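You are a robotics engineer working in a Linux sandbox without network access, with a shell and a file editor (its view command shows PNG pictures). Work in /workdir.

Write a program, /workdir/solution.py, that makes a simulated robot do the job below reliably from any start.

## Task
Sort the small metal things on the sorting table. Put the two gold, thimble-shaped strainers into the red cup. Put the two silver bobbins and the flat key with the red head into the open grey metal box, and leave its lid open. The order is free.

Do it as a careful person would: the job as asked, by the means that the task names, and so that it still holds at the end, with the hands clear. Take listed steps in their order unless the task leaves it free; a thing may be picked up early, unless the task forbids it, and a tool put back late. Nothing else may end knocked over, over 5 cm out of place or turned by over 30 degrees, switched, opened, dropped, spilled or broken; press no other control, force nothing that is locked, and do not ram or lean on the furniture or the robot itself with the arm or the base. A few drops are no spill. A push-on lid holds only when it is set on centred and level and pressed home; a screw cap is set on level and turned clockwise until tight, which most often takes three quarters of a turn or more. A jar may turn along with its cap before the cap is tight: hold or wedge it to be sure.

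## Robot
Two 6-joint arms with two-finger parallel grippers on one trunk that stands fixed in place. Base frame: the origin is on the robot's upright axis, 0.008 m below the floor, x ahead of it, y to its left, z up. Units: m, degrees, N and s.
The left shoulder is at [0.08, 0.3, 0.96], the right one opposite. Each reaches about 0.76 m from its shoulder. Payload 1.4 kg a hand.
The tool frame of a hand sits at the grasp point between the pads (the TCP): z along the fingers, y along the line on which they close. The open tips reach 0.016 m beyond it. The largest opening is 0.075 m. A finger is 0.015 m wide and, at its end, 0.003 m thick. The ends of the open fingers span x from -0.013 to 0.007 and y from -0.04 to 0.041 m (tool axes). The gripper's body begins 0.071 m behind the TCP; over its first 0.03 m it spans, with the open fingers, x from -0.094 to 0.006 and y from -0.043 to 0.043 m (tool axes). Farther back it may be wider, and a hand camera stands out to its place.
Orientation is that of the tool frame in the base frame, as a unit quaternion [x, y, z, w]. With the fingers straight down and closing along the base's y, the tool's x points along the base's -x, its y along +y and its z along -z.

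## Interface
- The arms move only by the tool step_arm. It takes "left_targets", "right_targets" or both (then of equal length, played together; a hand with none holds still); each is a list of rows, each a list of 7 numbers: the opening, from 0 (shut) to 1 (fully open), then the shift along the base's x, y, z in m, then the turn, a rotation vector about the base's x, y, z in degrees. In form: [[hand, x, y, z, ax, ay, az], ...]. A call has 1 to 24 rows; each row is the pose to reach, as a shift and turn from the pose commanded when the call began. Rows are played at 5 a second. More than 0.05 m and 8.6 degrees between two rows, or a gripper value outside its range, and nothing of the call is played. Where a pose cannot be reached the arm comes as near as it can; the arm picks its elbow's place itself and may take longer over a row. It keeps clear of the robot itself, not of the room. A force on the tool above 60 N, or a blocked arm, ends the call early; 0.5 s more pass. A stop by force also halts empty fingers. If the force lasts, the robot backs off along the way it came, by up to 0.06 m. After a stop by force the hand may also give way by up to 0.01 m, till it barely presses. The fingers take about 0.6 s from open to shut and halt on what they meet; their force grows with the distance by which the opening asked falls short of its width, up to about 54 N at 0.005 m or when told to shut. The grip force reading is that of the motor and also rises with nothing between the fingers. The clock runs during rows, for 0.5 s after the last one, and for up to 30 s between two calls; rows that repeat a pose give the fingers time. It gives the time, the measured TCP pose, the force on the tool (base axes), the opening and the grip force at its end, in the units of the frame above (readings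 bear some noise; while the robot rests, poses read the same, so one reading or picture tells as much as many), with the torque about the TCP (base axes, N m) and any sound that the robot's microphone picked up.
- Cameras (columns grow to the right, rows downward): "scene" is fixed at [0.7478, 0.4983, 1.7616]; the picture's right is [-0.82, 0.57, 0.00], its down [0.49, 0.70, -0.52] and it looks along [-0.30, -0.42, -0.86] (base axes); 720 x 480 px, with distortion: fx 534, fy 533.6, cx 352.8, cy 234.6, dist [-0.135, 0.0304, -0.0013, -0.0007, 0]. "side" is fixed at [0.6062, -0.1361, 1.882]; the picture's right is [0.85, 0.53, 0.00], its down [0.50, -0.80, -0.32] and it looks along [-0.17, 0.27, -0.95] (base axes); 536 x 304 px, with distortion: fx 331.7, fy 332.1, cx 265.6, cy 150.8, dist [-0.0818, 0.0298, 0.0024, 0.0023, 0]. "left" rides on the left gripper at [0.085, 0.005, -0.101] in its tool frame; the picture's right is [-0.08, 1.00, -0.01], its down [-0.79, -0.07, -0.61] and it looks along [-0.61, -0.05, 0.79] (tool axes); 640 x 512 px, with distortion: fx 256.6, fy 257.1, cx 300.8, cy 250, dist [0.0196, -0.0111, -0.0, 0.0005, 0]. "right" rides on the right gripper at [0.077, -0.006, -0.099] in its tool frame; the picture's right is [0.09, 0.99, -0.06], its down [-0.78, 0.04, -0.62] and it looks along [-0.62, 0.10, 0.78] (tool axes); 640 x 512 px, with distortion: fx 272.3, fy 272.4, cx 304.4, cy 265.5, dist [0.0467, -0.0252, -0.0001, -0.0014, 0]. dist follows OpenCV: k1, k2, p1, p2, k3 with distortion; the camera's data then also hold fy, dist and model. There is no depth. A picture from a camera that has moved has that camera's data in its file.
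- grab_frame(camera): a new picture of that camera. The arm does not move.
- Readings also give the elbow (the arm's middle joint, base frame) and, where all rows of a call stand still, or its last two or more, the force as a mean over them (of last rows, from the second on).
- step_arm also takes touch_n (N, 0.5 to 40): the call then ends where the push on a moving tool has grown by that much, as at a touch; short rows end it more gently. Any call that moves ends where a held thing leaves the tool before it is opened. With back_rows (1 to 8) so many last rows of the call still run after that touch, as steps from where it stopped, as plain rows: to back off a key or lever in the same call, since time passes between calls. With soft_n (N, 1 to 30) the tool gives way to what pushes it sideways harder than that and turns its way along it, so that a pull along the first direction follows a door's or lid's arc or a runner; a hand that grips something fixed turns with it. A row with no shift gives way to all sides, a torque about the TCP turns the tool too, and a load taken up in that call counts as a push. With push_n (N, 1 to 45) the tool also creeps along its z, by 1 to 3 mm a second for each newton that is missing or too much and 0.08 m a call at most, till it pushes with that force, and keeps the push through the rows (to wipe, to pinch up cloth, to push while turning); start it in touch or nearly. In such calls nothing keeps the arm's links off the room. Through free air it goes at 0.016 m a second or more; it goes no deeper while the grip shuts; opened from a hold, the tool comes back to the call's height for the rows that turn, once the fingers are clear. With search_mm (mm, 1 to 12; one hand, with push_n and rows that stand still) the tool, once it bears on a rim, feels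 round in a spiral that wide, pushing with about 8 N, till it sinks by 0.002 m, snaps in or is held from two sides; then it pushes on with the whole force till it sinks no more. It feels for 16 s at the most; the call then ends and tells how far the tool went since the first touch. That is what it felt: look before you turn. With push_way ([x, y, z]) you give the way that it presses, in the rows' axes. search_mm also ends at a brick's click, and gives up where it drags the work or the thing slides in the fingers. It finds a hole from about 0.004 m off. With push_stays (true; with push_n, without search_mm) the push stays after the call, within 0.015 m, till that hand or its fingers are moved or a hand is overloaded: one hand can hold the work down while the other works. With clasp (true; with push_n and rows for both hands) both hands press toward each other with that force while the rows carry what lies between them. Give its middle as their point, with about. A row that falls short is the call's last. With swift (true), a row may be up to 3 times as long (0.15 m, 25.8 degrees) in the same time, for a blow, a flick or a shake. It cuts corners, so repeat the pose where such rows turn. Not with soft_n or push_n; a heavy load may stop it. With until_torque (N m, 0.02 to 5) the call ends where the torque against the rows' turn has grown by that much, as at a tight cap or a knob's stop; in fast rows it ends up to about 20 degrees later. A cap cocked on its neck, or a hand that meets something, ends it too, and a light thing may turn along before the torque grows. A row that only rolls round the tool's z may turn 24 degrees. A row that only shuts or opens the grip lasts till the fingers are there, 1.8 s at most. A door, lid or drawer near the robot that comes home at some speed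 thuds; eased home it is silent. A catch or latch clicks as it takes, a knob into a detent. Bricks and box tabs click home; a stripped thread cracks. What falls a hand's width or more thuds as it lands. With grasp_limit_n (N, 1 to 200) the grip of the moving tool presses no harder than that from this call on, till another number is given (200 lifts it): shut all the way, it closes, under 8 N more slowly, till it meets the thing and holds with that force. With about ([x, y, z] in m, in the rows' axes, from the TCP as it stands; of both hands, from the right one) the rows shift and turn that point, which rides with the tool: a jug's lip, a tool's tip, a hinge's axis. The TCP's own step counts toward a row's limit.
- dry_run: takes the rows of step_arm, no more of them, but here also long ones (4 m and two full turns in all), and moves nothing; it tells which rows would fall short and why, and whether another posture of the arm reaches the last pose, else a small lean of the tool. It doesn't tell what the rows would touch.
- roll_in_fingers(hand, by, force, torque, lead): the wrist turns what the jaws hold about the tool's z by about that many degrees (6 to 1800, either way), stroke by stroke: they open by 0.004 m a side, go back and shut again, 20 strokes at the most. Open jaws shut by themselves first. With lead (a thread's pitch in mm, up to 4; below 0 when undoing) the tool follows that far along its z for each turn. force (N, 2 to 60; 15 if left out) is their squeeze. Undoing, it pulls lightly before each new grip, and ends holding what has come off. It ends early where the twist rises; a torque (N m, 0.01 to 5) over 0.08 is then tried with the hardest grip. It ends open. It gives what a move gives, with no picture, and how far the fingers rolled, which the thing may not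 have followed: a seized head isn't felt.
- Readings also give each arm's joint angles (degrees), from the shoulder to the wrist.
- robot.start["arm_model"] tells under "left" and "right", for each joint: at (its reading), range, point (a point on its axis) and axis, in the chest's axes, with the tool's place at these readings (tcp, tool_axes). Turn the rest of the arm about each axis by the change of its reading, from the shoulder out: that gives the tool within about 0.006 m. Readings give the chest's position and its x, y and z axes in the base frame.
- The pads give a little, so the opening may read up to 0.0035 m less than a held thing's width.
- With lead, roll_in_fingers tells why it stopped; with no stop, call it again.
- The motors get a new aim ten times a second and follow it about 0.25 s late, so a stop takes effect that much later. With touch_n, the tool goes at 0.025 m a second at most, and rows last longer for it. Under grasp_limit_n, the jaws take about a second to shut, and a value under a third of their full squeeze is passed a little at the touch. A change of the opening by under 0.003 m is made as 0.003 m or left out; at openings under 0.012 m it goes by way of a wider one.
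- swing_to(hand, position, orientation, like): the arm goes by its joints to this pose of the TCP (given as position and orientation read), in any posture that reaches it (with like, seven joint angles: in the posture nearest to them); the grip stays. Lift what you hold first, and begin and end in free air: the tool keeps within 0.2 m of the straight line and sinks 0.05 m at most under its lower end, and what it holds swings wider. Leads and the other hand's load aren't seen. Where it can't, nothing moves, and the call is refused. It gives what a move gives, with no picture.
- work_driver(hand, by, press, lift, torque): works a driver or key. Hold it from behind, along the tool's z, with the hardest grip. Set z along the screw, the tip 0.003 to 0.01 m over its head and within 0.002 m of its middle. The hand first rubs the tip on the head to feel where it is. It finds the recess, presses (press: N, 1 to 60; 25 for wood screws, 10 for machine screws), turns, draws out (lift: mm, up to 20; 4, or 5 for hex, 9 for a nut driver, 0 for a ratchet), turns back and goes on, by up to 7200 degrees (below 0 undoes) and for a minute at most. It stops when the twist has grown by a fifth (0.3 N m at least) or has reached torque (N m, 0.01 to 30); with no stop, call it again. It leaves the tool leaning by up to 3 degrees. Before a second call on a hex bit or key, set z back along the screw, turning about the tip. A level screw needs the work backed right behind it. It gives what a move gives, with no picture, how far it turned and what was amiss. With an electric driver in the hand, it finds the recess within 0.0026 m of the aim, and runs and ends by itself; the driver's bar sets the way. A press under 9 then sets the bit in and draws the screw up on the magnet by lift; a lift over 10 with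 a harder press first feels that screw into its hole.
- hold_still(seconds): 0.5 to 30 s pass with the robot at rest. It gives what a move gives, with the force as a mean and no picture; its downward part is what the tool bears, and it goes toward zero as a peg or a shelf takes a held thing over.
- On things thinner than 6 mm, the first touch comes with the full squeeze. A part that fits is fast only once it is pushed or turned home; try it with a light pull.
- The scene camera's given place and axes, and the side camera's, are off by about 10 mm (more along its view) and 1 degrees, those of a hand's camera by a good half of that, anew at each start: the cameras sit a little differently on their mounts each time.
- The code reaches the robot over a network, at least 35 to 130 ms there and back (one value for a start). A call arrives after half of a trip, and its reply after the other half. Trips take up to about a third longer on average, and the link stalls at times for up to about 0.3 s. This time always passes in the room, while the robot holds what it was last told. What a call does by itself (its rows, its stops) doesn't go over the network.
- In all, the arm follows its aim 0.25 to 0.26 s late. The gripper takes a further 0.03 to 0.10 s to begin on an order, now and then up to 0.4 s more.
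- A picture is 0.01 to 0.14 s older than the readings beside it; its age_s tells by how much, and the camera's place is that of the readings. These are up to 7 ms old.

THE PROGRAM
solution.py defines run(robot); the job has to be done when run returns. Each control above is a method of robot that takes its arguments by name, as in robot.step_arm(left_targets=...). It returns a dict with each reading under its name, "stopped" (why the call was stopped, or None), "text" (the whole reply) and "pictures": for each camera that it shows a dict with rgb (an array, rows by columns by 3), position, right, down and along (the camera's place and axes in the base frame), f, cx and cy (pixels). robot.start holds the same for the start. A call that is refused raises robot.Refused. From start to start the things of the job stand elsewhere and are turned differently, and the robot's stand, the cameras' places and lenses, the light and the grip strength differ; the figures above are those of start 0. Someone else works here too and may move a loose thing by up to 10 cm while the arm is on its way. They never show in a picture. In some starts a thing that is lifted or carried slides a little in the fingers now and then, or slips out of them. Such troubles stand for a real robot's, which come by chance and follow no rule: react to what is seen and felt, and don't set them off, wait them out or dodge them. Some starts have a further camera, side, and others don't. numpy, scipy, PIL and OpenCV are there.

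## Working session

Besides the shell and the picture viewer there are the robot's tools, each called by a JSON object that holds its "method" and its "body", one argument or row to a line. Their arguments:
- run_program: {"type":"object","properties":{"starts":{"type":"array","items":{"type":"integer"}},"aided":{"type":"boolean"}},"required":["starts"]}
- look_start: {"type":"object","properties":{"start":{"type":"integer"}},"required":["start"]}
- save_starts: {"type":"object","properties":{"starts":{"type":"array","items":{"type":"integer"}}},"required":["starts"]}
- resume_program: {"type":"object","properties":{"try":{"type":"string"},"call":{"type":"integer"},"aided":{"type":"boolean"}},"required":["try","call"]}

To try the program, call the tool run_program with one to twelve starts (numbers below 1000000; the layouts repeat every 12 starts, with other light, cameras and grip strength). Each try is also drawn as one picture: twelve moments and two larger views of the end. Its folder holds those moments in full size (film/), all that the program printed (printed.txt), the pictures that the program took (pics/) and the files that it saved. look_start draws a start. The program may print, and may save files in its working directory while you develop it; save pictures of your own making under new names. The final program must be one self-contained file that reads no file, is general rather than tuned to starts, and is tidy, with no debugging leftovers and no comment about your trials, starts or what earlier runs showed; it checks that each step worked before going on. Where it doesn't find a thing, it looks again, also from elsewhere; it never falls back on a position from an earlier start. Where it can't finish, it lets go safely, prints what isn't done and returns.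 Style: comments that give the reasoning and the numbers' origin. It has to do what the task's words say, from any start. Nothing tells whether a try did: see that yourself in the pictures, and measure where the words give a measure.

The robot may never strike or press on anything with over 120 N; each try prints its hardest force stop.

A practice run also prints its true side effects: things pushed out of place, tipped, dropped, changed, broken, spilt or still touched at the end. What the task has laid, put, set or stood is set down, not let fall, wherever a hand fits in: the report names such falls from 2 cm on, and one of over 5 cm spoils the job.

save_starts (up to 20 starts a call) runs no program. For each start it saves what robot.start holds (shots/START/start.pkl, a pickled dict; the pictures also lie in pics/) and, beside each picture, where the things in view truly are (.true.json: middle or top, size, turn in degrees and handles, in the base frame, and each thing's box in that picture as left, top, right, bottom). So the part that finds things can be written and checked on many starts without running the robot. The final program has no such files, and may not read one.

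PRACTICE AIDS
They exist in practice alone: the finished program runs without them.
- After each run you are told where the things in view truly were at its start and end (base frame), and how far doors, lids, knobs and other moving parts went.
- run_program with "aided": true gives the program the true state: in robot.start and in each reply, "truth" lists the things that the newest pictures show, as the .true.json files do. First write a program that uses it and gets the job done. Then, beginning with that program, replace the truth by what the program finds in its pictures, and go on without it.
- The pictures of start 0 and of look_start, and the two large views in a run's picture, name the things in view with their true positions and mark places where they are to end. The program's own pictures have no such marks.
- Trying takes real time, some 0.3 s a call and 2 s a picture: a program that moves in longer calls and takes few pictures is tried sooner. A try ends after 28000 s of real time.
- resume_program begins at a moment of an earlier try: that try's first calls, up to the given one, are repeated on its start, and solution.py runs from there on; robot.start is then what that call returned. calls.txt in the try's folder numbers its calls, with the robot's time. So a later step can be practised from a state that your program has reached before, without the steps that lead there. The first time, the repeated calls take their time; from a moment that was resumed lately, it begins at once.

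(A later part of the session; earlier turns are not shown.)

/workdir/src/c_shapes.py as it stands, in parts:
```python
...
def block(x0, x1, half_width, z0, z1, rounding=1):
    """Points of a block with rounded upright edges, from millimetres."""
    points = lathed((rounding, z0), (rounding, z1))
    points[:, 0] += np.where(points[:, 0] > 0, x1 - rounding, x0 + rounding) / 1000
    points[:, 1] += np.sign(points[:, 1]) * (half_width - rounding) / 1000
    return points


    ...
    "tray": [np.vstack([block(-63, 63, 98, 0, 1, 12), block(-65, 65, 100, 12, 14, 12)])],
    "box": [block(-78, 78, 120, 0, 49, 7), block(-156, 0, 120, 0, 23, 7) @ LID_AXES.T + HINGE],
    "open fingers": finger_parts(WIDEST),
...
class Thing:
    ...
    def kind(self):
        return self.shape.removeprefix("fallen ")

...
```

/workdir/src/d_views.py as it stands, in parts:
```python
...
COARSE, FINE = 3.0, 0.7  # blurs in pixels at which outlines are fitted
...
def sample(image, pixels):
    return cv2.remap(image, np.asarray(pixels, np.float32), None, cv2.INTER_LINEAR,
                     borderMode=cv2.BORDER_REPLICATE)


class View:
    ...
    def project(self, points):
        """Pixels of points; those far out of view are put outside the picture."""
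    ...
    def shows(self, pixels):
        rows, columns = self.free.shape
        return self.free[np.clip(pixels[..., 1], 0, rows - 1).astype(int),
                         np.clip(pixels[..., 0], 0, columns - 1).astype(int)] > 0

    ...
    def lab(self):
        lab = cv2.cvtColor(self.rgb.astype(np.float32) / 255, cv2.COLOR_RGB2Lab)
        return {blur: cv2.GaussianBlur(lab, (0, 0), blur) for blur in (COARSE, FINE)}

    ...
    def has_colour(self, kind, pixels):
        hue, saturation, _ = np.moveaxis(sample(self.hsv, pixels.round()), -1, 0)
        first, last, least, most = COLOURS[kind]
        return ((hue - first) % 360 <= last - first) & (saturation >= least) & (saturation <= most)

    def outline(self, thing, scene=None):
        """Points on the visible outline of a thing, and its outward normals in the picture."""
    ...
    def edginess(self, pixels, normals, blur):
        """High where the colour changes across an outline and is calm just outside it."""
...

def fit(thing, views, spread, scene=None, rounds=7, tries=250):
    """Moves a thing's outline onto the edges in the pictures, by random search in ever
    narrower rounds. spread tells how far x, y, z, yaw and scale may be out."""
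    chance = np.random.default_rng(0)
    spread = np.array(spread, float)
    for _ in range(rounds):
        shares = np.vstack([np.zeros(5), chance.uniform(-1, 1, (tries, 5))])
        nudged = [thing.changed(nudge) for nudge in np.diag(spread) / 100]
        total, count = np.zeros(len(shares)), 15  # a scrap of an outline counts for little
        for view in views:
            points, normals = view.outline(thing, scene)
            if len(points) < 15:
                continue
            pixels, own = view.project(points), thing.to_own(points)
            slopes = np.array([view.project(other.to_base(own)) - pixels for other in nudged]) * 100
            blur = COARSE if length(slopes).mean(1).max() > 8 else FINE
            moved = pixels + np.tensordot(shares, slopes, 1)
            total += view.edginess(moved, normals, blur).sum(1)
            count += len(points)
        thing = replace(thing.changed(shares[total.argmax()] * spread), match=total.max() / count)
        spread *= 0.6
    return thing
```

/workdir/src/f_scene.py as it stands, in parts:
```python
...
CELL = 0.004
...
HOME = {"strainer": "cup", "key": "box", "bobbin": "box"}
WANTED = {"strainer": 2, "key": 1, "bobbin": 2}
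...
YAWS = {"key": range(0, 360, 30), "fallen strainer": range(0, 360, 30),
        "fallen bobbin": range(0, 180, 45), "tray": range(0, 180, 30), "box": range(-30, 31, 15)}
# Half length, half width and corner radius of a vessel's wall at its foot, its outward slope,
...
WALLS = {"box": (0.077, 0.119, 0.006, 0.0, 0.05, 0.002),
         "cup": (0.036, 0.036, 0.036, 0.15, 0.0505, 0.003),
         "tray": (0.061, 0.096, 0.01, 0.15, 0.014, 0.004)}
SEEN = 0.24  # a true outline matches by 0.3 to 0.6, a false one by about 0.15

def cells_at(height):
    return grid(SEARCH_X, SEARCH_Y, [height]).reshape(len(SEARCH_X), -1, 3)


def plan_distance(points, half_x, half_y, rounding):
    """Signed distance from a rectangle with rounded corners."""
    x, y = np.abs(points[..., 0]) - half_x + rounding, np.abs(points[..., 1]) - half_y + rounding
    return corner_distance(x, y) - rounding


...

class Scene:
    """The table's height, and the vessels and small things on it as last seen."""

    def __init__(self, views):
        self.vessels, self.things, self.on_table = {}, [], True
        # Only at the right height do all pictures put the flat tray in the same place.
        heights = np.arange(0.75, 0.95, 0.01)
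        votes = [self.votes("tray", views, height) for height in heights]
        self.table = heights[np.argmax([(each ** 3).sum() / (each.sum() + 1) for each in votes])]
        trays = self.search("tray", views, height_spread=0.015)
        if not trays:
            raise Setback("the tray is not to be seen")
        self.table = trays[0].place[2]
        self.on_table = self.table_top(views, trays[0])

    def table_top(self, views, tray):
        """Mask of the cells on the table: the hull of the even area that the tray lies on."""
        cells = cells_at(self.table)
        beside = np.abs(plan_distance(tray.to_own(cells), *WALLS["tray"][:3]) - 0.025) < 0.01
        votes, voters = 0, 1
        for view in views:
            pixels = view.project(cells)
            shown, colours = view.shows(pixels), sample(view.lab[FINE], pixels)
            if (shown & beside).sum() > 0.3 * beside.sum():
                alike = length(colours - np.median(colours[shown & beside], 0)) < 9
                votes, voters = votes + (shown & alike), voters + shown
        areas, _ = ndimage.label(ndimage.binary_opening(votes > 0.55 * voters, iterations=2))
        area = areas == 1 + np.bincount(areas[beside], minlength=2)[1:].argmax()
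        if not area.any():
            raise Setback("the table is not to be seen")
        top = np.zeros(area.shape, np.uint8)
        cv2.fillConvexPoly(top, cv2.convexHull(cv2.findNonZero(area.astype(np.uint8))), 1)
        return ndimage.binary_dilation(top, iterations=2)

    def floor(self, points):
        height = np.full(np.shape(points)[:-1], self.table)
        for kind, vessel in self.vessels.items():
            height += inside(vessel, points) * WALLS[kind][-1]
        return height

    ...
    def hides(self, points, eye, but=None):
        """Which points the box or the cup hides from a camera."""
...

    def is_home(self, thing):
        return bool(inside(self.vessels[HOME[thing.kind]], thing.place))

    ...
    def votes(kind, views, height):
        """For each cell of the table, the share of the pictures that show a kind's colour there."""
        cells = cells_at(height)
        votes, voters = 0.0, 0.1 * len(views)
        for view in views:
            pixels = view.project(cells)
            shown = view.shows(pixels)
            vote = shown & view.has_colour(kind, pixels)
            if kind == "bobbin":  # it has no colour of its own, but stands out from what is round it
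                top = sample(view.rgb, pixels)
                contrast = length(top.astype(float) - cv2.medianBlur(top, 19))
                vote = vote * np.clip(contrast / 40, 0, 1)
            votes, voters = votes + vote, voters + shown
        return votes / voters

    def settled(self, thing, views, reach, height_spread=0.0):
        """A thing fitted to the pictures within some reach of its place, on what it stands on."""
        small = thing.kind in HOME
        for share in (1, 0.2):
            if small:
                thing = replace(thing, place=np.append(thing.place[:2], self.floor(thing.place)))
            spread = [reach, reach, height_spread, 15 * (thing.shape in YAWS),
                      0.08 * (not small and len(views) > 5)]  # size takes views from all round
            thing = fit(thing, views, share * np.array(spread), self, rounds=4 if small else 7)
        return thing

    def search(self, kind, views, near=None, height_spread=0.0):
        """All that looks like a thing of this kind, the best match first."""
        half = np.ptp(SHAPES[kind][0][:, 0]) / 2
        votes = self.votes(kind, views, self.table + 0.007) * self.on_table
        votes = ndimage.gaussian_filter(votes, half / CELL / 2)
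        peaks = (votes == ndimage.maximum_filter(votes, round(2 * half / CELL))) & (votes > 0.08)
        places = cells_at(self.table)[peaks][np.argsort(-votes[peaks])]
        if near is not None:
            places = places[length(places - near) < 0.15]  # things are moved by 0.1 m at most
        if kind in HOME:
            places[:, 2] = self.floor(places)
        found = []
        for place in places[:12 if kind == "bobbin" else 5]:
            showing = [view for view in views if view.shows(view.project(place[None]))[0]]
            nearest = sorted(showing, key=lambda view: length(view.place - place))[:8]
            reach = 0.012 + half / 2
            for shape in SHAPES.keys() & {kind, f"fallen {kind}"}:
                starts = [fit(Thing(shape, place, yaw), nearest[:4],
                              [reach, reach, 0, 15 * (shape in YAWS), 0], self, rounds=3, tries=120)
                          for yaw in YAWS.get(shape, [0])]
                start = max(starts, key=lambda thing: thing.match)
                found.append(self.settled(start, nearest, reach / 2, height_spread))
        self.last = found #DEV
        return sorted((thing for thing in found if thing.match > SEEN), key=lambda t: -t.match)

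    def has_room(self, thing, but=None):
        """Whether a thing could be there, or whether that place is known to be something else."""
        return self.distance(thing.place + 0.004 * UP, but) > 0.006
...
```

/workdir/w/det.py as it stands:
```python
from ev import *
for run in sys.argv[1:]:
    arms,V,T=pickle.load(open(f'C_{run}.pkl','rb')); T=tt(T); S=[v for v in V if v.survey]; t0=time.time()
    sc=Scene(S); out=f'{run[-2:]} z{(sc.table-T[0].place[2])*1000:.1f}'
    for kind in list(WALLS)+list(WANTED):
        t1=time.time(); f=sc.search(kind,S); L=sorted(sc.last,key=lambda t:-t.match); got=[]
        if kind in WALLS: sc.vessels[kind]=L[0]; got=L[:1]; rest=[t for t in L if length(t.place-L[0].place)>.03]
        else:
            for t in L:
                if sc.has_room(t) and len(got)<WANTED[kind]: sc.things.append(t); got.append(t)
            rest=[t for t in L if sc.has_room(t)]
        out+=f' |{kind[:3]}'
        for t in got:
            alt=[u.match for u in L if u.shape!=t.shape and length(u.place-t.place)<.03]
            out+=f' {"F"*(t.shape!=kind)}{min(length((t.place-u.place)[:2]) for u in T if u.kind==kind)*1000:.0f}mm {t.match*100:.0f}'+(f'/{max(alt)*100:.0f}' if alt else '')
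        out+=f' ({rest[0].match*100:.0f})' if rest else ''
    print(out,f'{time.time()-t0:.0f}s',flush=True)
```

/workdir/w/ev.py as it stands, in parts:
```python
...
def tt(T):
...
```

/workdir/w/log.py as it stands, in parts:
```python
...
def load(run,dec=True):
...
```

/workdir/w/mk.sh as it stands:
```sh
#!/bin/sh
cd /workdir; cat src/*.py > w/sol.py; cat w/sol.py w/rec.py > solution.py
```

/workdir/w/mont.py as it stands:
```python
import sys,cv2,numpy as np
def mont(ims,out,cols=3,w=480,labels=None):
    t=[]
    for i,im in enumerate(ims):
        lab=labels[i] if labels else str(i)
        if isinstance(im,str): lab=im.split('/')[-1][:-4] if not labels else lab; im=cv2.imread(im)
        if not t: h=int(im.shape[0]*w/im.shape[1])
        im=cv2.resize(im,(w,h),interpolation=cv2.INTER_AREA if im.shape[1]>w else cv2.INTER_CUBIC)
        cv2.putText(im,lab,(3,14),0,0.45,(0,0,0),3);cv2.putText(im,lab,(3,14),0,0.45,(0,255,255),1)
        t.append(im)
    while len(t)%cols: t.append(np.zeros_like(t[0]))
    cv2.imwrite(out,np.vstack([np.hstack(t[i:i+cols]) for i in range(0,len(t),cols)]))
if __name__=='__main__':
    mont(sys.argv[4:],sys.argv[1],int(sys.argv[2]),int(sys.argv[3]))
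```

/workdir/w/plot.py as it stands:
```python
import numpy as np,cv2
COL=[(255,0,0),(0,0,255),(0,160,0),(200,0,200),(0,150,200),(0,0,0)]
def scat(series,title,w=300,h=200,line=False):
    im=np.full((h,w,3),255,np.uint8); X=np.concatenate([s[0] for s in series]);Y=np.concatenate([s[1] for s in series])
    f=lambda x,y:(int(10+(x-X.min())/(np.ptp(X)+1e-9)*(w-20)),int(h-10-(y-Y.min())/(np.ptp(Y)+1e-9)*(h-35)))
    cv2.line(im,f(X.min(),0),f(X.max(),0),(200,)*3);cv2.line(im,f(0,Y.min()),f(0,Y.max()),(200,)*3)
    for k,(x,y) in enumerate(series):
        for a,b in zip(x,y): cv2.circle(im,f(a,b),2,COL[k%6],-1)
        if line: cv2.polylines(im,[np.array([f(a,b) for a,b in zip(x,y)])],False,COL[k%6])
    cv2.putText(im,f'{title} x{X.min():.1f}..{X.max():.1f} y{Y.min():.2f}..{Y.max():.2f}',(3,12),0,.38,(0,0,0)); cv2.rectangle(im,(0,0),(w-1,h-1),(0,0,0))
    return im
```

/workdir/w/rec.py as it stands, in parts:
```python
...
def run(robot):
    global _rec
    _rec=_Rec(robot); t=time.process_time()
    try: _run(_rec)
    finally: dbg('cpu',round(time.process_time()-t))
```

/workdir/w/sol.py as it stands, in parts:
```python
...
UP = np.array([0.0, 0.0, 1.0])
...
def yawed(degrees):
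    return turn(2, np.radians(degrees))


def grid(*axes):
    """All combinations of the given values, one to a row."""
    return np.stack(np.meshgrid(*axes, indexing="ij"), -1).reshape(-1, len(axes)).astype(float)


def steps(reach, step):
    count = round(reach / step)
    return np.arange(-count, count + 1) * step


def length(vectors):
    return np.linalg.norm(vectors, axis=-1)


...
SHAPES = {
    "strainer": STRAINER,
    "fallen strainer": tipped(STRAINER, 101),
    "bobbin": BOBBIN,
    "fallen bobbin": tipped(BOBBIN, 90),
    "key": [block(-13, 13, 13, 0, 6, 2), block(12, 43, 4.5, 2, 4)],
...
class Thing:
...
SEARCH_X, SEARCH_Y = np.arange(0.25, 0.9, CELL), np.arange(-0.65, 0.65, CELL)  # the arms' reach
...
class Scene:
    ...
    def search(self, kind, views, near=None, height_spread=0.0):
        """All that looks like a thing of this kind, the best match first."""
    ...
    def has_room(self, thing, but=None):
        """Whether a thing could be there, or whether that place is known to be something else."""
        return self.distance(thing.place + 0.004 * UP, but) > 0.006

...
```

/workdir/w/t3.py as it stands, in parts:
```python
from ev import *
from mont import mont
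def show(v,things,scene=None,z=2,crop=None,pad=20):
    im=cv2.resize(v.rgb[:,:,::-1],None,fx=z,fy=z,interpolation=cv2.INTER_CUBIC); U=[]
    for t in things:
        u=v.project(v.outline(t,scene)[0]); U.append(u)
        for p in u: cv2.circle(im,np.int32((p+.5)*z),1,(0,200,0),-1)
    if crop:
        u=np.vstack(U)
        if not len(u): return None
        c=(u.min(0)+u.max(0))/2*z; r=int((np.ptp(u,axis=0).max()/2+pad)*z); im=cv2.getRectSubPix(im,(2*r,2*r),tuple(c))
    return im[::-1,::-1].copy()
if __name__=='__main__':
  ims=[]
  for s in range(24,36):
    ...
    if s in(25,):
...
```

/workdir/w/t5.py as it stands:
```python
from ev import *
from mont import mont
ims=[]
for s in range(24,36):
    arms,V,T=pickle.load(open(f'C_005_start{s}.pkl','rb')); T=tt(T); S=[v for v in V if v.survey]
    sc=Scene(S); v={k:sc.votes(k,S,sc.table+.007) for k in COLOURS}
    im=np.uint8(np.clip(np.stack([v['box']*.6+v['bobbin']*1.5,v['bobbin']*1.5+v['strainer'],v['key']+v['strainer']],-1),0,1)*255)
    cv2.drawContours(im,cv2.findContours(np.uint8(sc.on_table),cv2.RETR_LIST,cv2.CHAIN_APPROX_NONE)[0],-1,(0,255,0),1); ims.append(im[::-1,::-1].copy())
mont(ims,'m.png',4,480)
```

View /workdir/w/m.png

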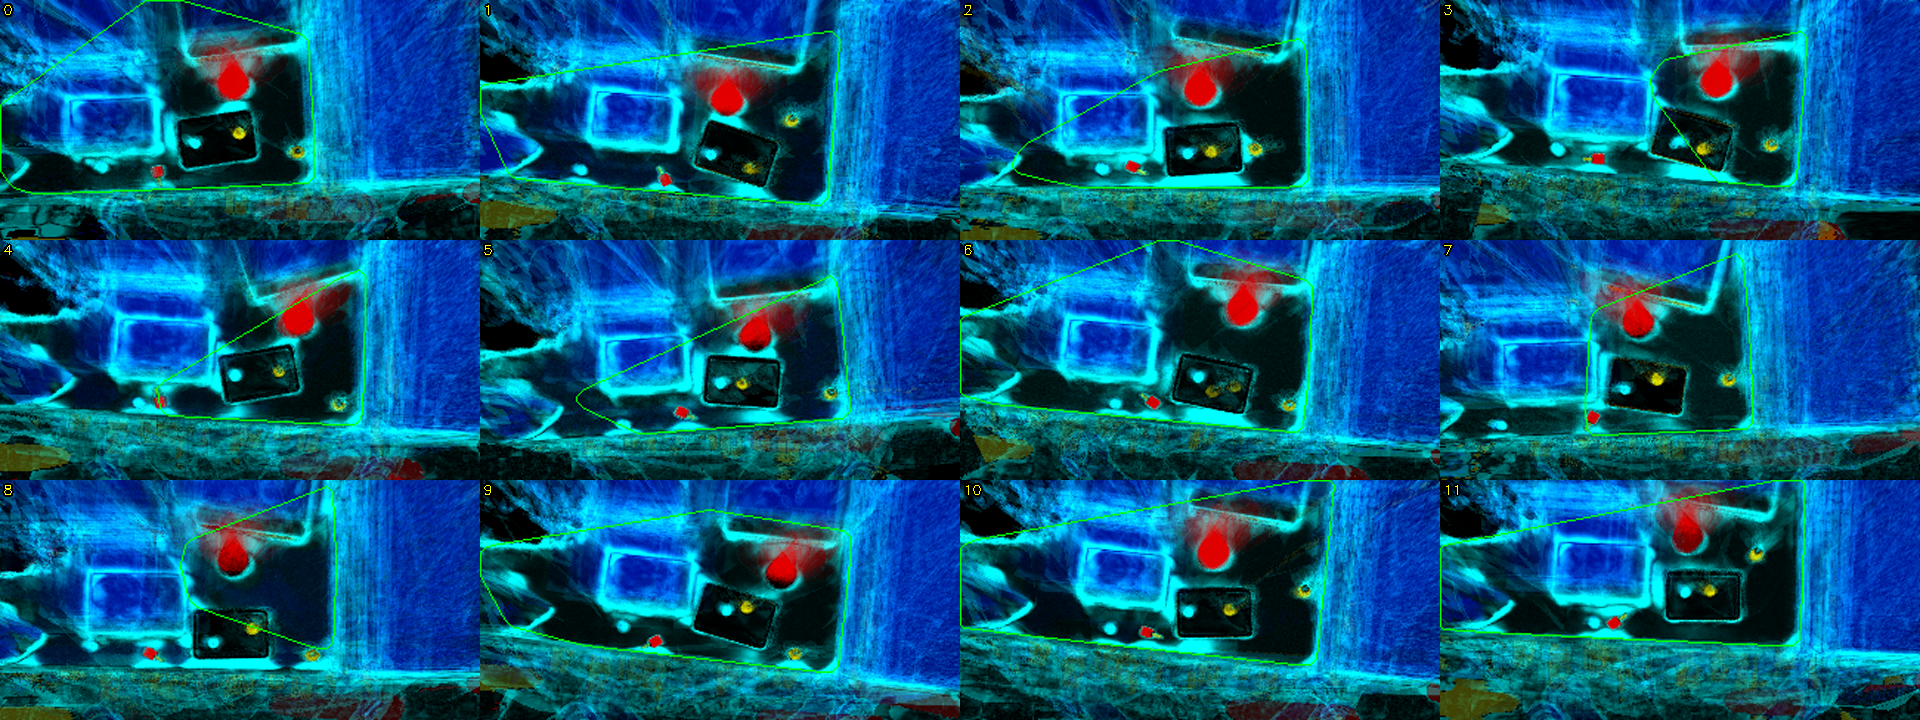

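```bash
cd /workdir; python - <<'EOF'
s=open('src/f_scene.py').read()
s=s.replace('''            if (shown & beside).sum() > 0.3 * beside.sum():
                alike = length(colours - np.median(colours[shown & beside], 0)) < 9
''','''            if (shown & beside).sum() > 0.3 * beside.sum():
                alike = length(colours - np.median(colours[shown & beside], 0)) < 10
''')
s=s.replace('''        areas, _ = ndimage.label(ndimage.binary_opening(votes > 0.55 * voters, iterations=2))
        area = areas == 1 + np.bincount(areas[beside], minlength=2)[1:].argmax()
''','''        area = ndimage.binary_opening(votes > 0.5 * voters, iterations=2)
''').replace("the hull of the even area that the tray lies on","the hull of all that looks as it does round the tray")
s=s.replace('''                top = sample(view.rgb, pixels)
                contrast = length(top.astype(float) - cv2.medianBlur(top, 19))
                vote = vote * np.clip(contrast / 40, 0, 1)
''','''                vote = vote * blobs(sample(view.lab[FINE], pixels))
''')
s=s.replace('''class Scene:''','''def blobs(top):
    """How much each cell of a top view differs from nearly all cells 24 mm away from it."""
    top = cv2.GaussianBlur(top, (0, 0), 1)
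    ring = [(6, 0), (4, 4), (0, 6), (-4, 4), (-6, 0), (-4, -4), (0, -6), (4, -4)]
    contrast = np.sort([length(top - np.roll(top, way, (0, 1))) for way in ring], 0)[:3].mean(0)
    return contrast / (contrast + 10)


def footprint(kind, yaw):
    """A filter for a top view: the mean within a thing's main part less the mean round it."""
    half_x, half_y, _ = np.ptp(SHAPES[kind][0], axis=0) / 2
    offsets = steps(np.hypot(half_x, half_y) + 0.03, CELL)
    cells = grid(offsets, offsets, [0]).reshape(len(offsets), -1, 3) @ yawed(yaw)
    distance = plan_distance(cells, half_x, half_y, 0 if kind in YAWS else half_x)
    within, around = distance < 0, np.abs(distance - 0.02) < 0.01
    return within / within.sum() - around / around.sum()


class Scene:''')
old=s[s.index("        half = np.ptp(SHAPES[kind][0][:, 0]) / 2"):s.index("        self.last = found")]
new='''        votes = self.votes(kind, views, self.table + 0.007)
        yaws = np.array(YAWS.get(kind, [0]))
        answers = np.array([cv2.filter2D(votes, -1, footprint(kind, yaw)) for yaw in yaws])
        answer, cells = answers.max(0), cells_at(self.table)
        peaks = (answer == ndimage.maximum_filter(answer, 7 if kind in HOME else 15))
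        peaks &= (answer > 0.06) & self.on_table
        if near is not None:
            peaks &= length(cells - near) < 0.15  # things are moved by 0.1 m at most
        guesses = [Thing(kind, place, yaw, match=strength) for place, yaw, strength
                   in zip(cells[peaks], yaws[answers.argmax(0)[peaks]], answer[peaks])]
        found = []
        for guess in best_first(guesses)[:{"bobbin": 10, "strainer": 5}.get(kind, 3)]:
            showing = [view for view in views if view.shows(view.project(guess.place[None]))[0]]
            nearest = sorted(showing, key=lambda view: length(view.place - guess.place))[:8]
            if kind in WALLS:
                found.append(self.settled(guess, nearest, 0.025, height_spread))
                continue
            place = np.append(guess.place[:2], self.floor(guess.place))
            for shape in sorted(SHAPES.keys() & {kind, f"fallen {kind}"}):
                starts = [fit(Thing(shape, place, yaw), nearest[:4],
                              [0.014, 0.014, 0, 15 * (shape in YAWS), 0], self, rounds=3, tries=120)
                          for yaw in YAWS.get(shape, [0])]
                found.append(self.settled(best_first(starts)[0], nearest, 0.008))
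'''
s=s.replace(old,new)
s=s.replace("return sorted((thing for thing in found if thing.match > SEEN), key=lambda t: -t.match)","return best_first(thing for thing in found if thing.match > SEEN)")
s=s.replace('''def cells_at''','''def best_first(things):
    return sorted(things, key=lambda thing: -thing.match)


def cells_at''',1)
s=s.replace('"tray": range(0, 180, 30), "box": range(-30, 31, 15)','"tray": range(0, 180, 10), "box": range(-45, 46, 5)')
s=s.replace("thing = fit(thing, views, share * np.array(spread), self, rounds=4 if small else 7)","thing = fit(thing, views, share * np.array(spread), self, *((4, 200) if small else (6, 700)))")
open('src/f_scene.py','w').write(s)
EOF
w/mk.sh; cd w; export OMP_NUM_THREADS=1 OPENBLAS_NUM_THREADS=1
python t5.py; (python det.py 005_start{24..29} > o1 2>&1 & python det.py 005_start{30..35} > o2 2>&1; wait); cat o1 o2
```

```text
24 z-2.2 |box 2mm 30 (15) |cup 4mm 52 |tra 3mm 53 |str 1mm 50/24 1mm 37/17 (18) |key 1mm 50 (36) |bob 1mm 42/17 1mm 40/21 (24) 9s
25 z-5.4 |box 0mm 30 (23) |cup 1mm 56 |tra 1mm 55 (18) |str 1mm 56/27 1mm 36/20 (24) |key 1mm 43 (36) |bob 1mm 40/27 1mm 35/20 (28) 9s
26 z-4.9 |box 384mm 19 (18) |cup 1mm 53 (15) |tra 3mm 47 |str 2mm 53/24 1mm 37/19 (28) |key 1mm 48 (30) |bob 2mm 37/22 2mm 35/17 (26) 9s
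27 z-4.7 |box 17mm 18 |cup 2mm 56 (15) |tra 2mm 50 |str 2mm 48/26 1mm 35/20 (20) |key 1mm 51 (41) |bob 2mm 41/25 3mm 32/23 (26) 8s
28 z-8.7 |box 476mm 23 (19) |cup 2mm 50 |tra 2mm 45 |str 4mm 43/27 2mm 41/23 (27) |key 2mm 46 (37) |bob 3mm 33/25 2mm 33/21 (26) 9s
29 z-3.6 |box 7mm 21 (17) |cup 4mm 50 (12) |tra 2mm 48 |str 1mm 47/26 1mm 39/19 (23) |key 1mm 42 (34) |bob 0mm 34/21 1mm 32/19 (23) 9s
30 z-6.1 |box 2mm 29 |cup 4mm 53 |tra 1mm 54 |str 1mm 43/25 69mm 27/18 (26) |key 2mm 48 (37) |bob 0mm 37/25 1mm 34/20 (26) 8s
31 z-6.0 |box 4mm 27 (15) |cup 1mm 55 |tra 1mm 51 |str 0mm 48/23 1mm 31/19 (19) |key 2mm 40 (39) |bob 1mm 33/27 F0mm 26/25 (24) 9s
32 z-3.5 |box 3mm 28 (17) |cup 1mm 58 |tra 1mm 53 |str 1mm 54/25 1mm 37/20 (28) |key 0mm 46 (30) |bob 1mm 37/20 1mm 37/29 (24) 8s
33 z-5.1 |box 498mm 22 (21) |cup 1mm 60 |tra 1mm 53 |str 0mm 53/27 1mm 43/28 (9) |key 2mm 43 (37) |bob 0mm 40/24 1mm 37/20 (27) 9s
34 z-5.2 |box 2mm 33 (20) |cup 2mm 52 |tra 1mm 53 |str 2mm 59/35 0mm 43/20 (23) |key 0mm 49 (37) |bob 2mm 40/25 1mm 37/24 (28) 8s
35 z-4.2 |box 413mm 20 (18) |cup 3mm 58 (8) |tra 2mm 55 (13) |str 2mm 53/29 1mm 42/23 (24) |key 1mm 47 (38) |bob 1mm 39/23 1mm 35/24 (27) 10s
```

View /workdir/w/m.png

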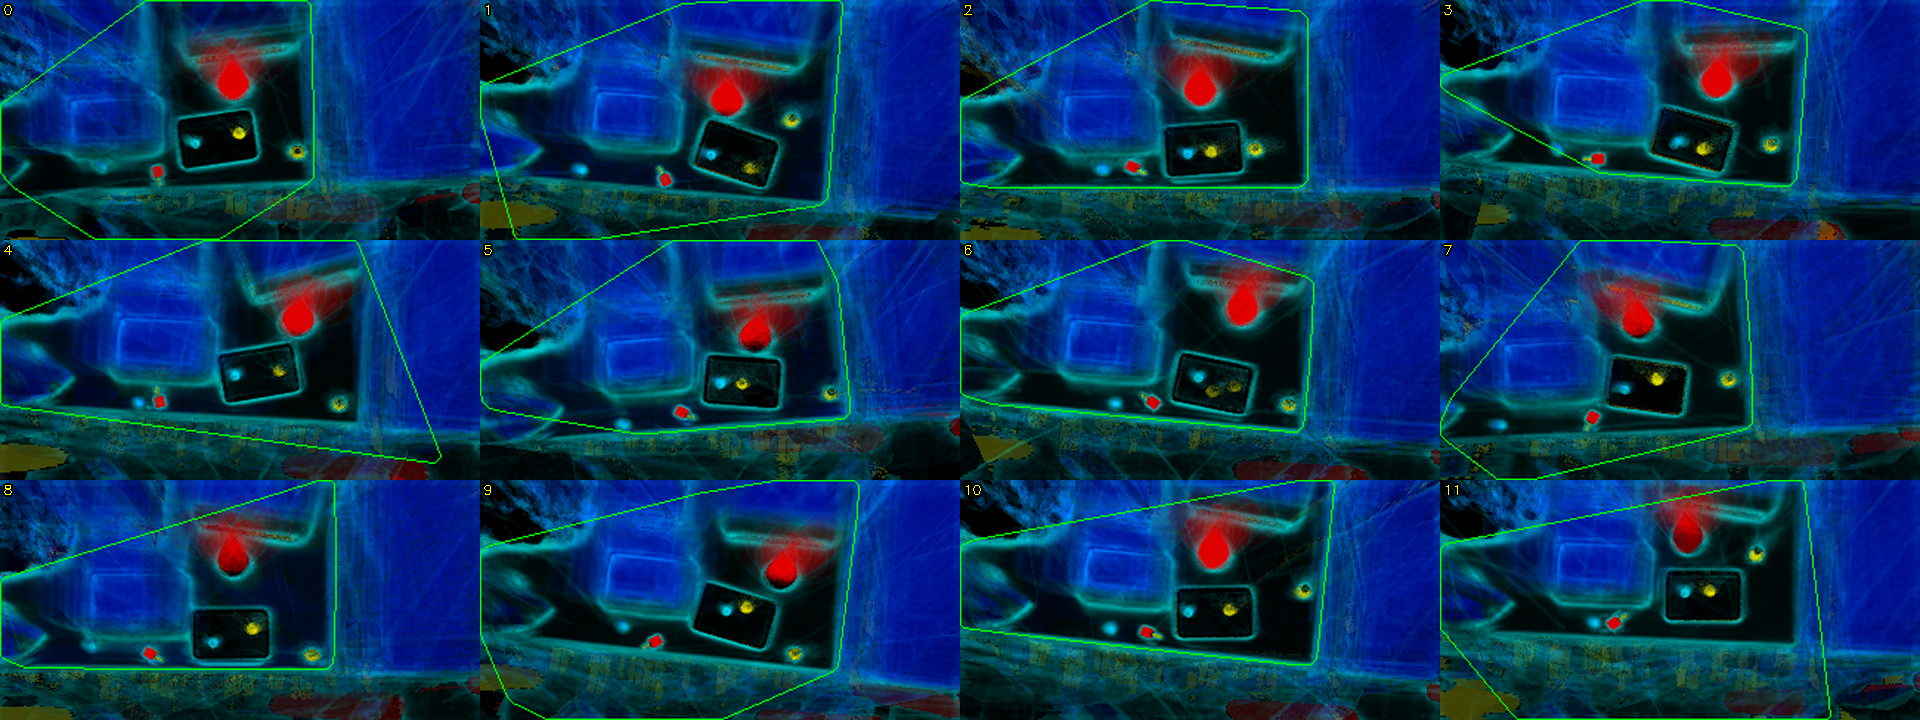

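```bash
cd /workdir; python - <<'EOF'
s=open('src/f_scene.py').read()
s=s.replace(s[s.index("        self.on_table = self.table_top"):s.index("    def floor(")],"\n")
s=s.replace("self.vessels, self.things, self.on_table = {}, [], True","self.vessels, self.things = {}, []").replace("peaks &= (answer > 0.06) & self.on_table","peaks &= answer > 0.06")
s=s.replace('''                vote = vote * blobs(sample(view.lab[FINE], pixels))
''','''                vote = vote * blobs(sample(view.lab[FINE], pixels))
            elif kind in ("box", "cup"):  # seen at a slant they cover more than their foot
                vote &= view.has_colour(kind, view.project(cells + 0.04 * UP))
''')
s=s.replace('''            showing = [view for view in views if view.shows(view.project(guess.place[None]))[0]]
            nearest = sorted(showing, key=lambda view: length(view.place - guess.place))[:8]
''','''            nearest = self.showing(guess, views)
''')
s=s.replace('''    def is_home(''','''    def showing(self, thing, views):
        """The nearest of the pictures that show the top of a thing."""
        top = thing.place[None] + UP * np.vstack(SHAPES[thing.shape][:1 if thing.kind in WALLS else 3])[:, 2].max()
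        views = [view for view in views if view.shows(view.project(top))[0]
                 and not self.hides(top, view.place, thing.kind)[0]]
        return sorted(views, key=lambda view: length(view.place - thing.place))[:8]

    def is_home(''')
s=s.replace("spread = [reach, reach, height_spread, 15 * (thing.shape in YAWS),","spread = [reach, reach, height_spread, 8 * (thing.shape in YAWS),").replace("self.settled(guess, nearest, 0.025,","self.settled(guess, nearest, 0.02,")
open('src/f_scene.py','w').write(s)
s=open('src/c_shapes.py').read()
s=s.replace("block(-156, 0, 120, 0, 23, 7)","block(-156, 20, 120, 0, 23, 7)")
open('src/c_shapes.py','w').write(s)
EOF
w/mk.sh; cd w; export OMP_NUM_THREADS=1 OPENBLAS_NUM_THREADS=1
python - <<'EOF'
s=open('det.py').read()
s=s.replace("from ev import *","from t3 import *").replace("        out+=f' |{kind[:3]}'","""        if kind in WANTED:
            for t in rest[:2]:
                if t.match>.24:
                    v=max(sc.showing(t,S) or S,key=lambda v:fit(t,[v],[0]*5,sc,1,1).match); im=show(v,[t],sc,3,1,25)
                    if im is not None: cv2.imwrite(f'f/{run[-2:]}_{t.shape}_{t.match*100:.0f}_{len(sc.showing(t,S))}.png',im)
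        out+=f' |{kind[:3]}'""")
s+="    pickle.dump(sc,open(f'S_{run}.pkl','wb'))\n"
open('det.py','w').write(s)
EOF
mkdir -p f; rm -f f/*; (python det.py 005_start{24..29} > o1 2>&1 & python det.py 005_start{30..35} > o2 2>&1; wait); cat o1 o2; python mont.py m.png 10 180 f/*.png
```

```text
24 z-2.1 |box 3mm 32 (15) |cup 4mm 50 (25) |tra 3mm 53 (27) |str 1mm 50/24 1mm 37/17 (33) |key 1mm 50 (0) |bob 1mm 42/16 1mm 40/22 (26) 8s
25 z-5.3 |box 1mm 32 (17) |cup 1mm 56 (9) |tra 1mm 55 (18) |str 1mm 56/27 1mm 37/20 (22) |key 1mm 44 |bob 1mm 41/27 1mm 35/19 (28) 8s
26 z-5.0 |box 0mm 29 (18) |cup 1mm 53 (10) |tra 3mm 47 (14) |str 2mm 53/24 1mm 37/19 (28) |key 1mm 47 (19) |bob 2mm 37/22 2mm 34/18 (25) 8s
27 z-4.6 |box 30mm 16 (14) |cup 2mm 56 (10) |tra 2mm 50 |str 2mm 48/26 1mm 35/19 (29) |key 1mm 52 (0) |bob 2mm 41/24 3mm 28/16 (26) 8s
28 z-5.6 |box 3mm 30 (19) |cup 6mm 45 (12) |tra 4mm 45 (10) |str 3mm 49/25 2mm 38/23 (17) |key 2mm 54 (0) |bob 2mm 40/19 F420mm 31/26 (27) 8s
29 z-3.6 |box 2mm 30 (16) |cup 4mm 50 (24) |tra 2mm 48 |str 1mm 47/26 1mm 39/19 (11) |key 1mm 42 (20) |bob 0mm 34/21 1mm 32/19 (23) 8s
30 z-6.0 |box 2mm 31 (17) |cup 4mm 53 (15) |tra 1mm 54 |str 1mm 45/26 69mm 27/18 (22) |key 2mm 48 (24) |bob 0mm 37/25 1mm 34/20 (32) 9s
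31 z-6.0 |box 1mm 28 (17) |cup 1mm 55 (13) |tra 1mm 51 |str 1mm 46/22 1mm 31/19 (20) |key 2mm 40 (0) |bob 2mm 33/27 F0mm 26/25 (24) 9s
32 z-3.4 |box 8mm 30 (14) |cup 1mm 57 (18) |tra 1mm 53 |str 1mm 54/26 1mm 37/20 (15) |key 0mm 46 (10) |bob 1mm 38/18 1mm 38/28 (24) 9s
33 z-5.1 |box 2mm 32 (15) |cup 1mm 60 (9) |tra 1mm 53 (16) |str 0mm 53/27 1mm 43/29 (9) |key 2mm 43 (18) |bob 0mm 40/24 1mm 39/21 (27) 9s
34 z-5.2 |box 452mm 21 (19) |cup 2mm 52 (10) |tra 1mm 53 |str 2mm 59/34 0mm 43/20 (21) |key 1mm 52 (25) |bob 2mm 40/25 1mm 37/23 (28) 8s
35 z-4.1 |box 2mm 28 (20) |cup 4mm 57 (7) |tra 2mm 55 |str 2mm 53/29 1mm 42/22 (13) |key 1mm 48 |bob 0mm 39/23 1mm 35/24 (26) 8s
```

View /workdir/w/m.png

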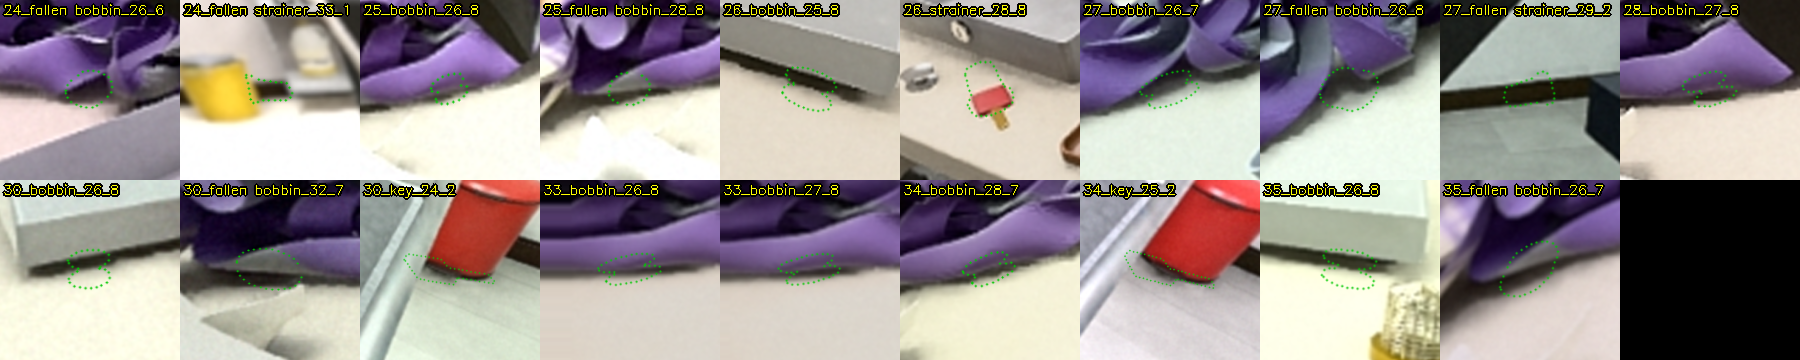

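```bash
cd /workdir/w; export OMP_NUM_THREADS=1 OPENBLAS_NUM_THREADS=1; cat > st.py <<'EOF'
from t3 import *
def stats(t,views,sc):
    E=[];A=[];C=[];I=[]
    for v in sc.showing(t,views):
        X,N=v.outline(t,sc)
        if len(X)<15: continue
        u=v.project(X); e=v.edginess(u[None],N,FINE)[0]; c=v.project(np.array([t.place,t.place+UP*.01])); up=c[1]-c[0]
        E.append(e); A.append(np.arctan2(N[:,1],N[:,0])-np.arctan2(up[1],up[0]))
        out=sample(v.lab[FINE],(u+N*(3+260*.004/length(v.place-t.place)))[None])[0]; bg=np.median(out,0); I.append(np.mean(1/(1+(length(out-bg)/12)**2)))
    if not E: return 0,0,0
    E=np.concatenate(E); b=np.int32(np.round(np.concatenate(A)/(np.pi/4)))%8; m=np.sort(np.bincount(b,E,8)/(np.bincount(b,minlength=8)+1))
    return m[:4].mean(),np.mean(I),m.mean()
R=[]
for run in sys.argv[1:]:
    arms,V,T=pickle.load(open(f'C_{run}.pkl','rb')); sc=pickle.load(open(f'S_{run}.pkl','rb')); S=[v for v in V if v.survey]
    b=tt(T)[2]; sc.vessels['box']=sc.settled(replace(b,place=np.r_[b.place[:2],sc.table]),S[:10],.005); all_=sc.things
    for views in [S]+[[v] for v in V if not v.survey]:
        T1=tt(views[0].truth)+tt(views[-1].truth)+(tt(T) if len(views)>1 else [])
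        for kind in WANTED:
            sc.things=[t for t in all_ if t.kind!=kind and t.kind!='bobbin']
            if len(views)==1 and (kind=='strainer')!=(views[0].arm.side=='right'): continue
            sc.search(kind,views,None if len(views)>1 else np.r_[views[0].tool[0][:2],sc.table]); votes=sc.votes(kind,views,sc.table+.007); ans=ndimage.maximum_filter(cv2.filter2D(votes,-1,footprint(kind,0)),5)
            for t in sc.last:
                d=min([length((t.place-u.place)[:2]) for u in T1 if u.kind==kind]+[1])
                true=d<.008 and t.shape==kind
                if not true and (d<.04 or not sc.has_room(t)): continue
                i,j=np.clip(np.int32(np.round((t.place[:2]-[SEARCH_X[0],SEARCH_Y[0]])/CELL)),0,np.array(ans.shape)-1)
                R.append((kind,len(views)>1,true,t.match,ans[i,j],*stats(t,views,sc),d,run,views[0].k,t))
pickle.dump(R,open(f'R_{sys.argv[1][-2:]}.pkl','wb'))
EOF
(python st.py 005_start{24..29} > o1 2>&1 & python st.py 005_start{30..35} > o2 2>&1; wait); cat o1 o2
cat > st2.py <<'EOF'
from t3 import *
from plot import scat
R=pickle.load(open('R_24.pkl','rb'))+pickle.load(open('R_30.pkl','rb')); ims=[]
for kind in WANTED:
  for multi in(1,0):
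    for k,nm in((4,'ans'),(5,'clos'),(6,'iso')):
        ims.append(scat([(np.array([r[3] for r in R if r[:3]==(kind,multi,tr)])*100,np.array([r[k] for r in R if r[:3]==(kind,multi,tr)])) for tr in(1,0)],f'{kind[:3]}{multi} {nm}',300,250))
mont(ims,'m.png',6,300,[' ']*18)
EOF
python st2.py
```

```text
(no output)
```

View /workdir/w/m.png

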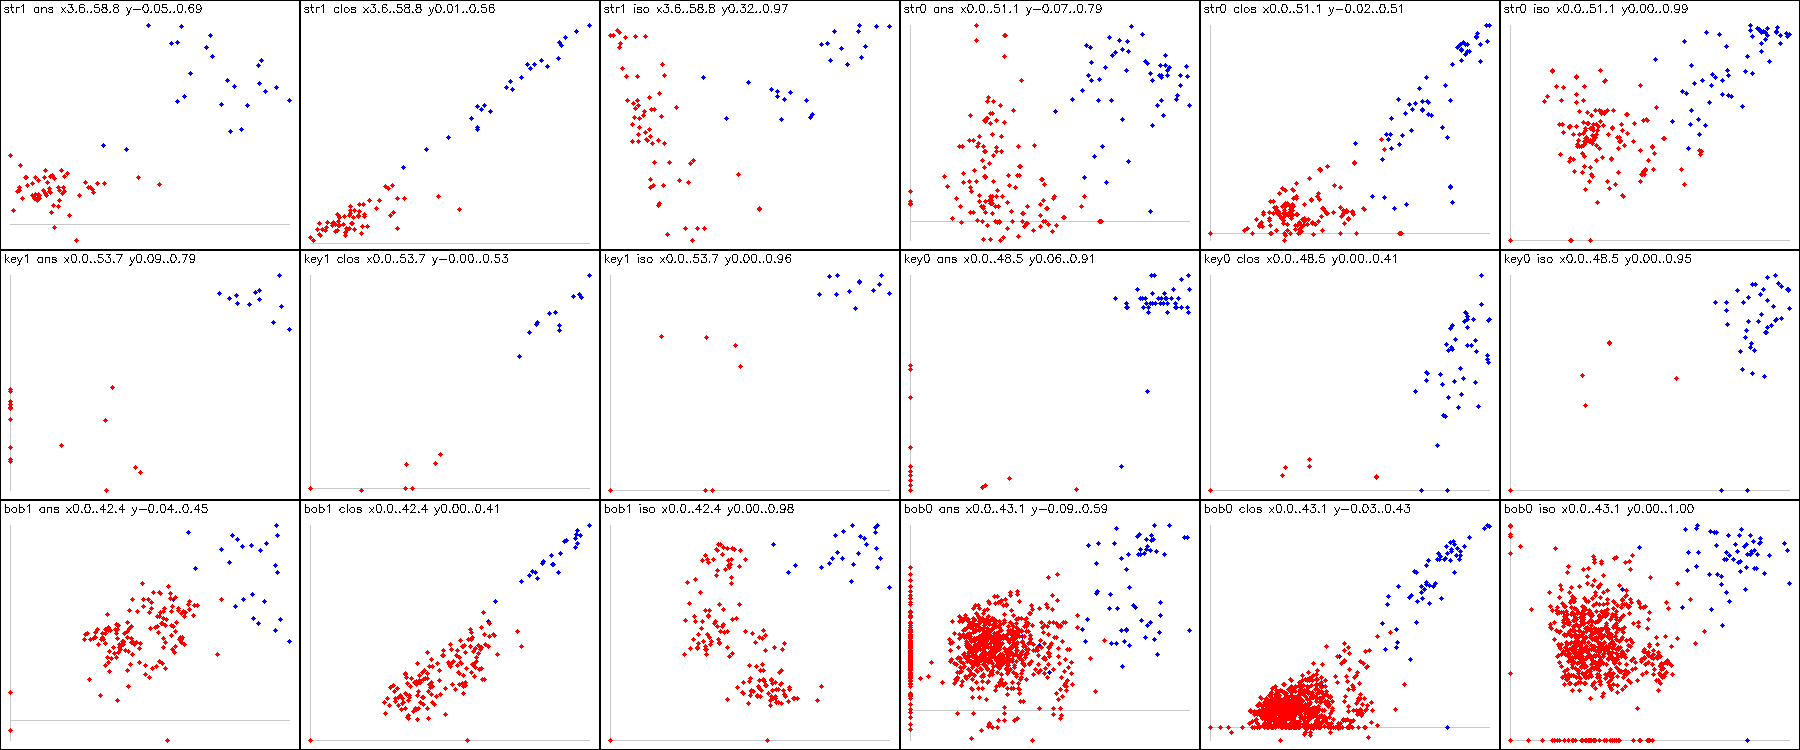

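```bash
cd /workdir; python - <<'EOF'
s=open('src/d_views.py').read()
s=s.replace('''

def fit(thing''','''
    def evenness(self, thing, scene):
        """How far all that lies some 4 mm outside a thing's outline has one colour, 0 to 1."""
        points, normals = self.outline(thing, scene)
        if not len(points):
            return 0.0
        margin = 3 + self.lens[0, 0] * 0.004 / length(self.place - thing.place)
        colours = sample(self.lab[FINE], [self.project(points) + margin * normals])[0]
        return np.mean(1 / (1 + (length(colours - np.median(colours, 0)) / 12) ** 2))


def fit(thing''')
open('src/d_views.py','w').write(s)
s=open('src/f_scene.py').read()
s=s.replace('''(6, 700)))
        return thing
''','''(6, 700)))
        if small and views:  # folds of cloth match any outline somewhat, but do not lie apart
            apart = np.mean([view.evenness(thing, self) for view in views])
            thing = replace(thing, match=thing.match * min(1.0, apart / 0.8))
        return thing
''').replace("        found = []\n        for guess","        found = []\n        self.guesses = best_first(guesses) #DEV\n        for guess")
open('src/f_scene.py','w').write(s)
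EOF
w/mk.sh; cd w; export OMP_NUM_THREADS=1 OPENBLAS_NUM_THREADS=1
cat > t6.py <<'EOF'
from t3 import *
for run in sys.argv[1:]:
    arms,V,T=pickle.load(open(f'C_{run}.pkl','rb')); sc=pickle.load(open(f'S_{run}.pkl','rb')); S=[v for v in V if v.survey]; b=tt(T)[2]; sc.vessels={}
    t0=time.time(); sc.search('box',S); f=lambda g:(np.int32((g.place-b.place)[:2]*1000).tolist(),int(g.yaw-b.yaw),int(100*(g.scale-b.scale)),int(g.match*100))
    print(run[-2:],[f(g) for g in sc.guesses[:2]],[f(g) for g in best_first(sc.last)[:2]],round(time.time()-t0))
EOF
(python t6.py 005_start{24..29} > o1 2>&1 & python t6.py 005_start{30..35} > o2 2>&1; wait); cat o1 o2
```

```text
24 [([1, 6], -2, -3, 39), ([-70, -765], -2, -3, 31)] [([2, -1], 0, 0, 31), ([327, -312], 7, 4, 15)] 1
25 [([26, 2], 5, 2, 45), ([-77, 414], -25, 2, 35)] [([-1, 0], 0, 0, 31), ([-54, 410], -38, 2, 17)] 1
26 [([6, 5], 0, -4, 48), ([330, -370], -5, -4, 47)] [([0, 0], 0, 0, 28), ([302, -372], -10, 11, 18)] 1
27 [([16, -2], -1, -12, 51), ([288, -342], 4, -12, 39)] [([26, 14], 0, -10, 15), ([305, -344], 5, 1, 14)] 1
28 [([13, 19], 3, -11, 47), ([293, -364], 8, -11, 39)] [([3, 0], 0, -1, 30), ([-155, -729], 0, 0, 18)] 1
29 [([32, 6], 6, 3, 45), ([320, -353], 6, 3, 39)] [([-1, 0], 0, 0, 30), ([314, -369], 1, 6, 15)] 1
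30 [([5, 4], 5, -2, 46), ([293, -403], 5, -2, 37)] [([-1, -1], 0, 0, 30), ([317, -428], 2, 9, 16)] 1
31 [([11, 17], -2, -6, 44), ([339, -274], -17, -6, 36)] [([-1, 0], 1, 1, 27), ([357, -262], -15, 1, 16)] 1
32 [([14, 24], 1, -12, 44), ([334, -279], -4, -12, 43)] [([7, 0], 0, 0, 30), ([314, -369], -7, -8, 14)] 1
33 [([26, 5], 2, -1, 48), ([258, -398], -8, -1, 34)] [([-2, 0], 0, 0, 31), ([259, -414], 0, 13, 15)] 1
34 [([37, 3], 1, 2, 45), ([253, -380], 16, 2, 30)] [([240, -382], -2, 15, 21), ([35, -3], 0, 1, 18)] 1
35 [([18, 24], 3, -7, 47), ([-149, -723], 3, -7, 28)] [([-1, 1], 0, 0, 27), ([-133, -655], 0, -4, 19)] 1
```

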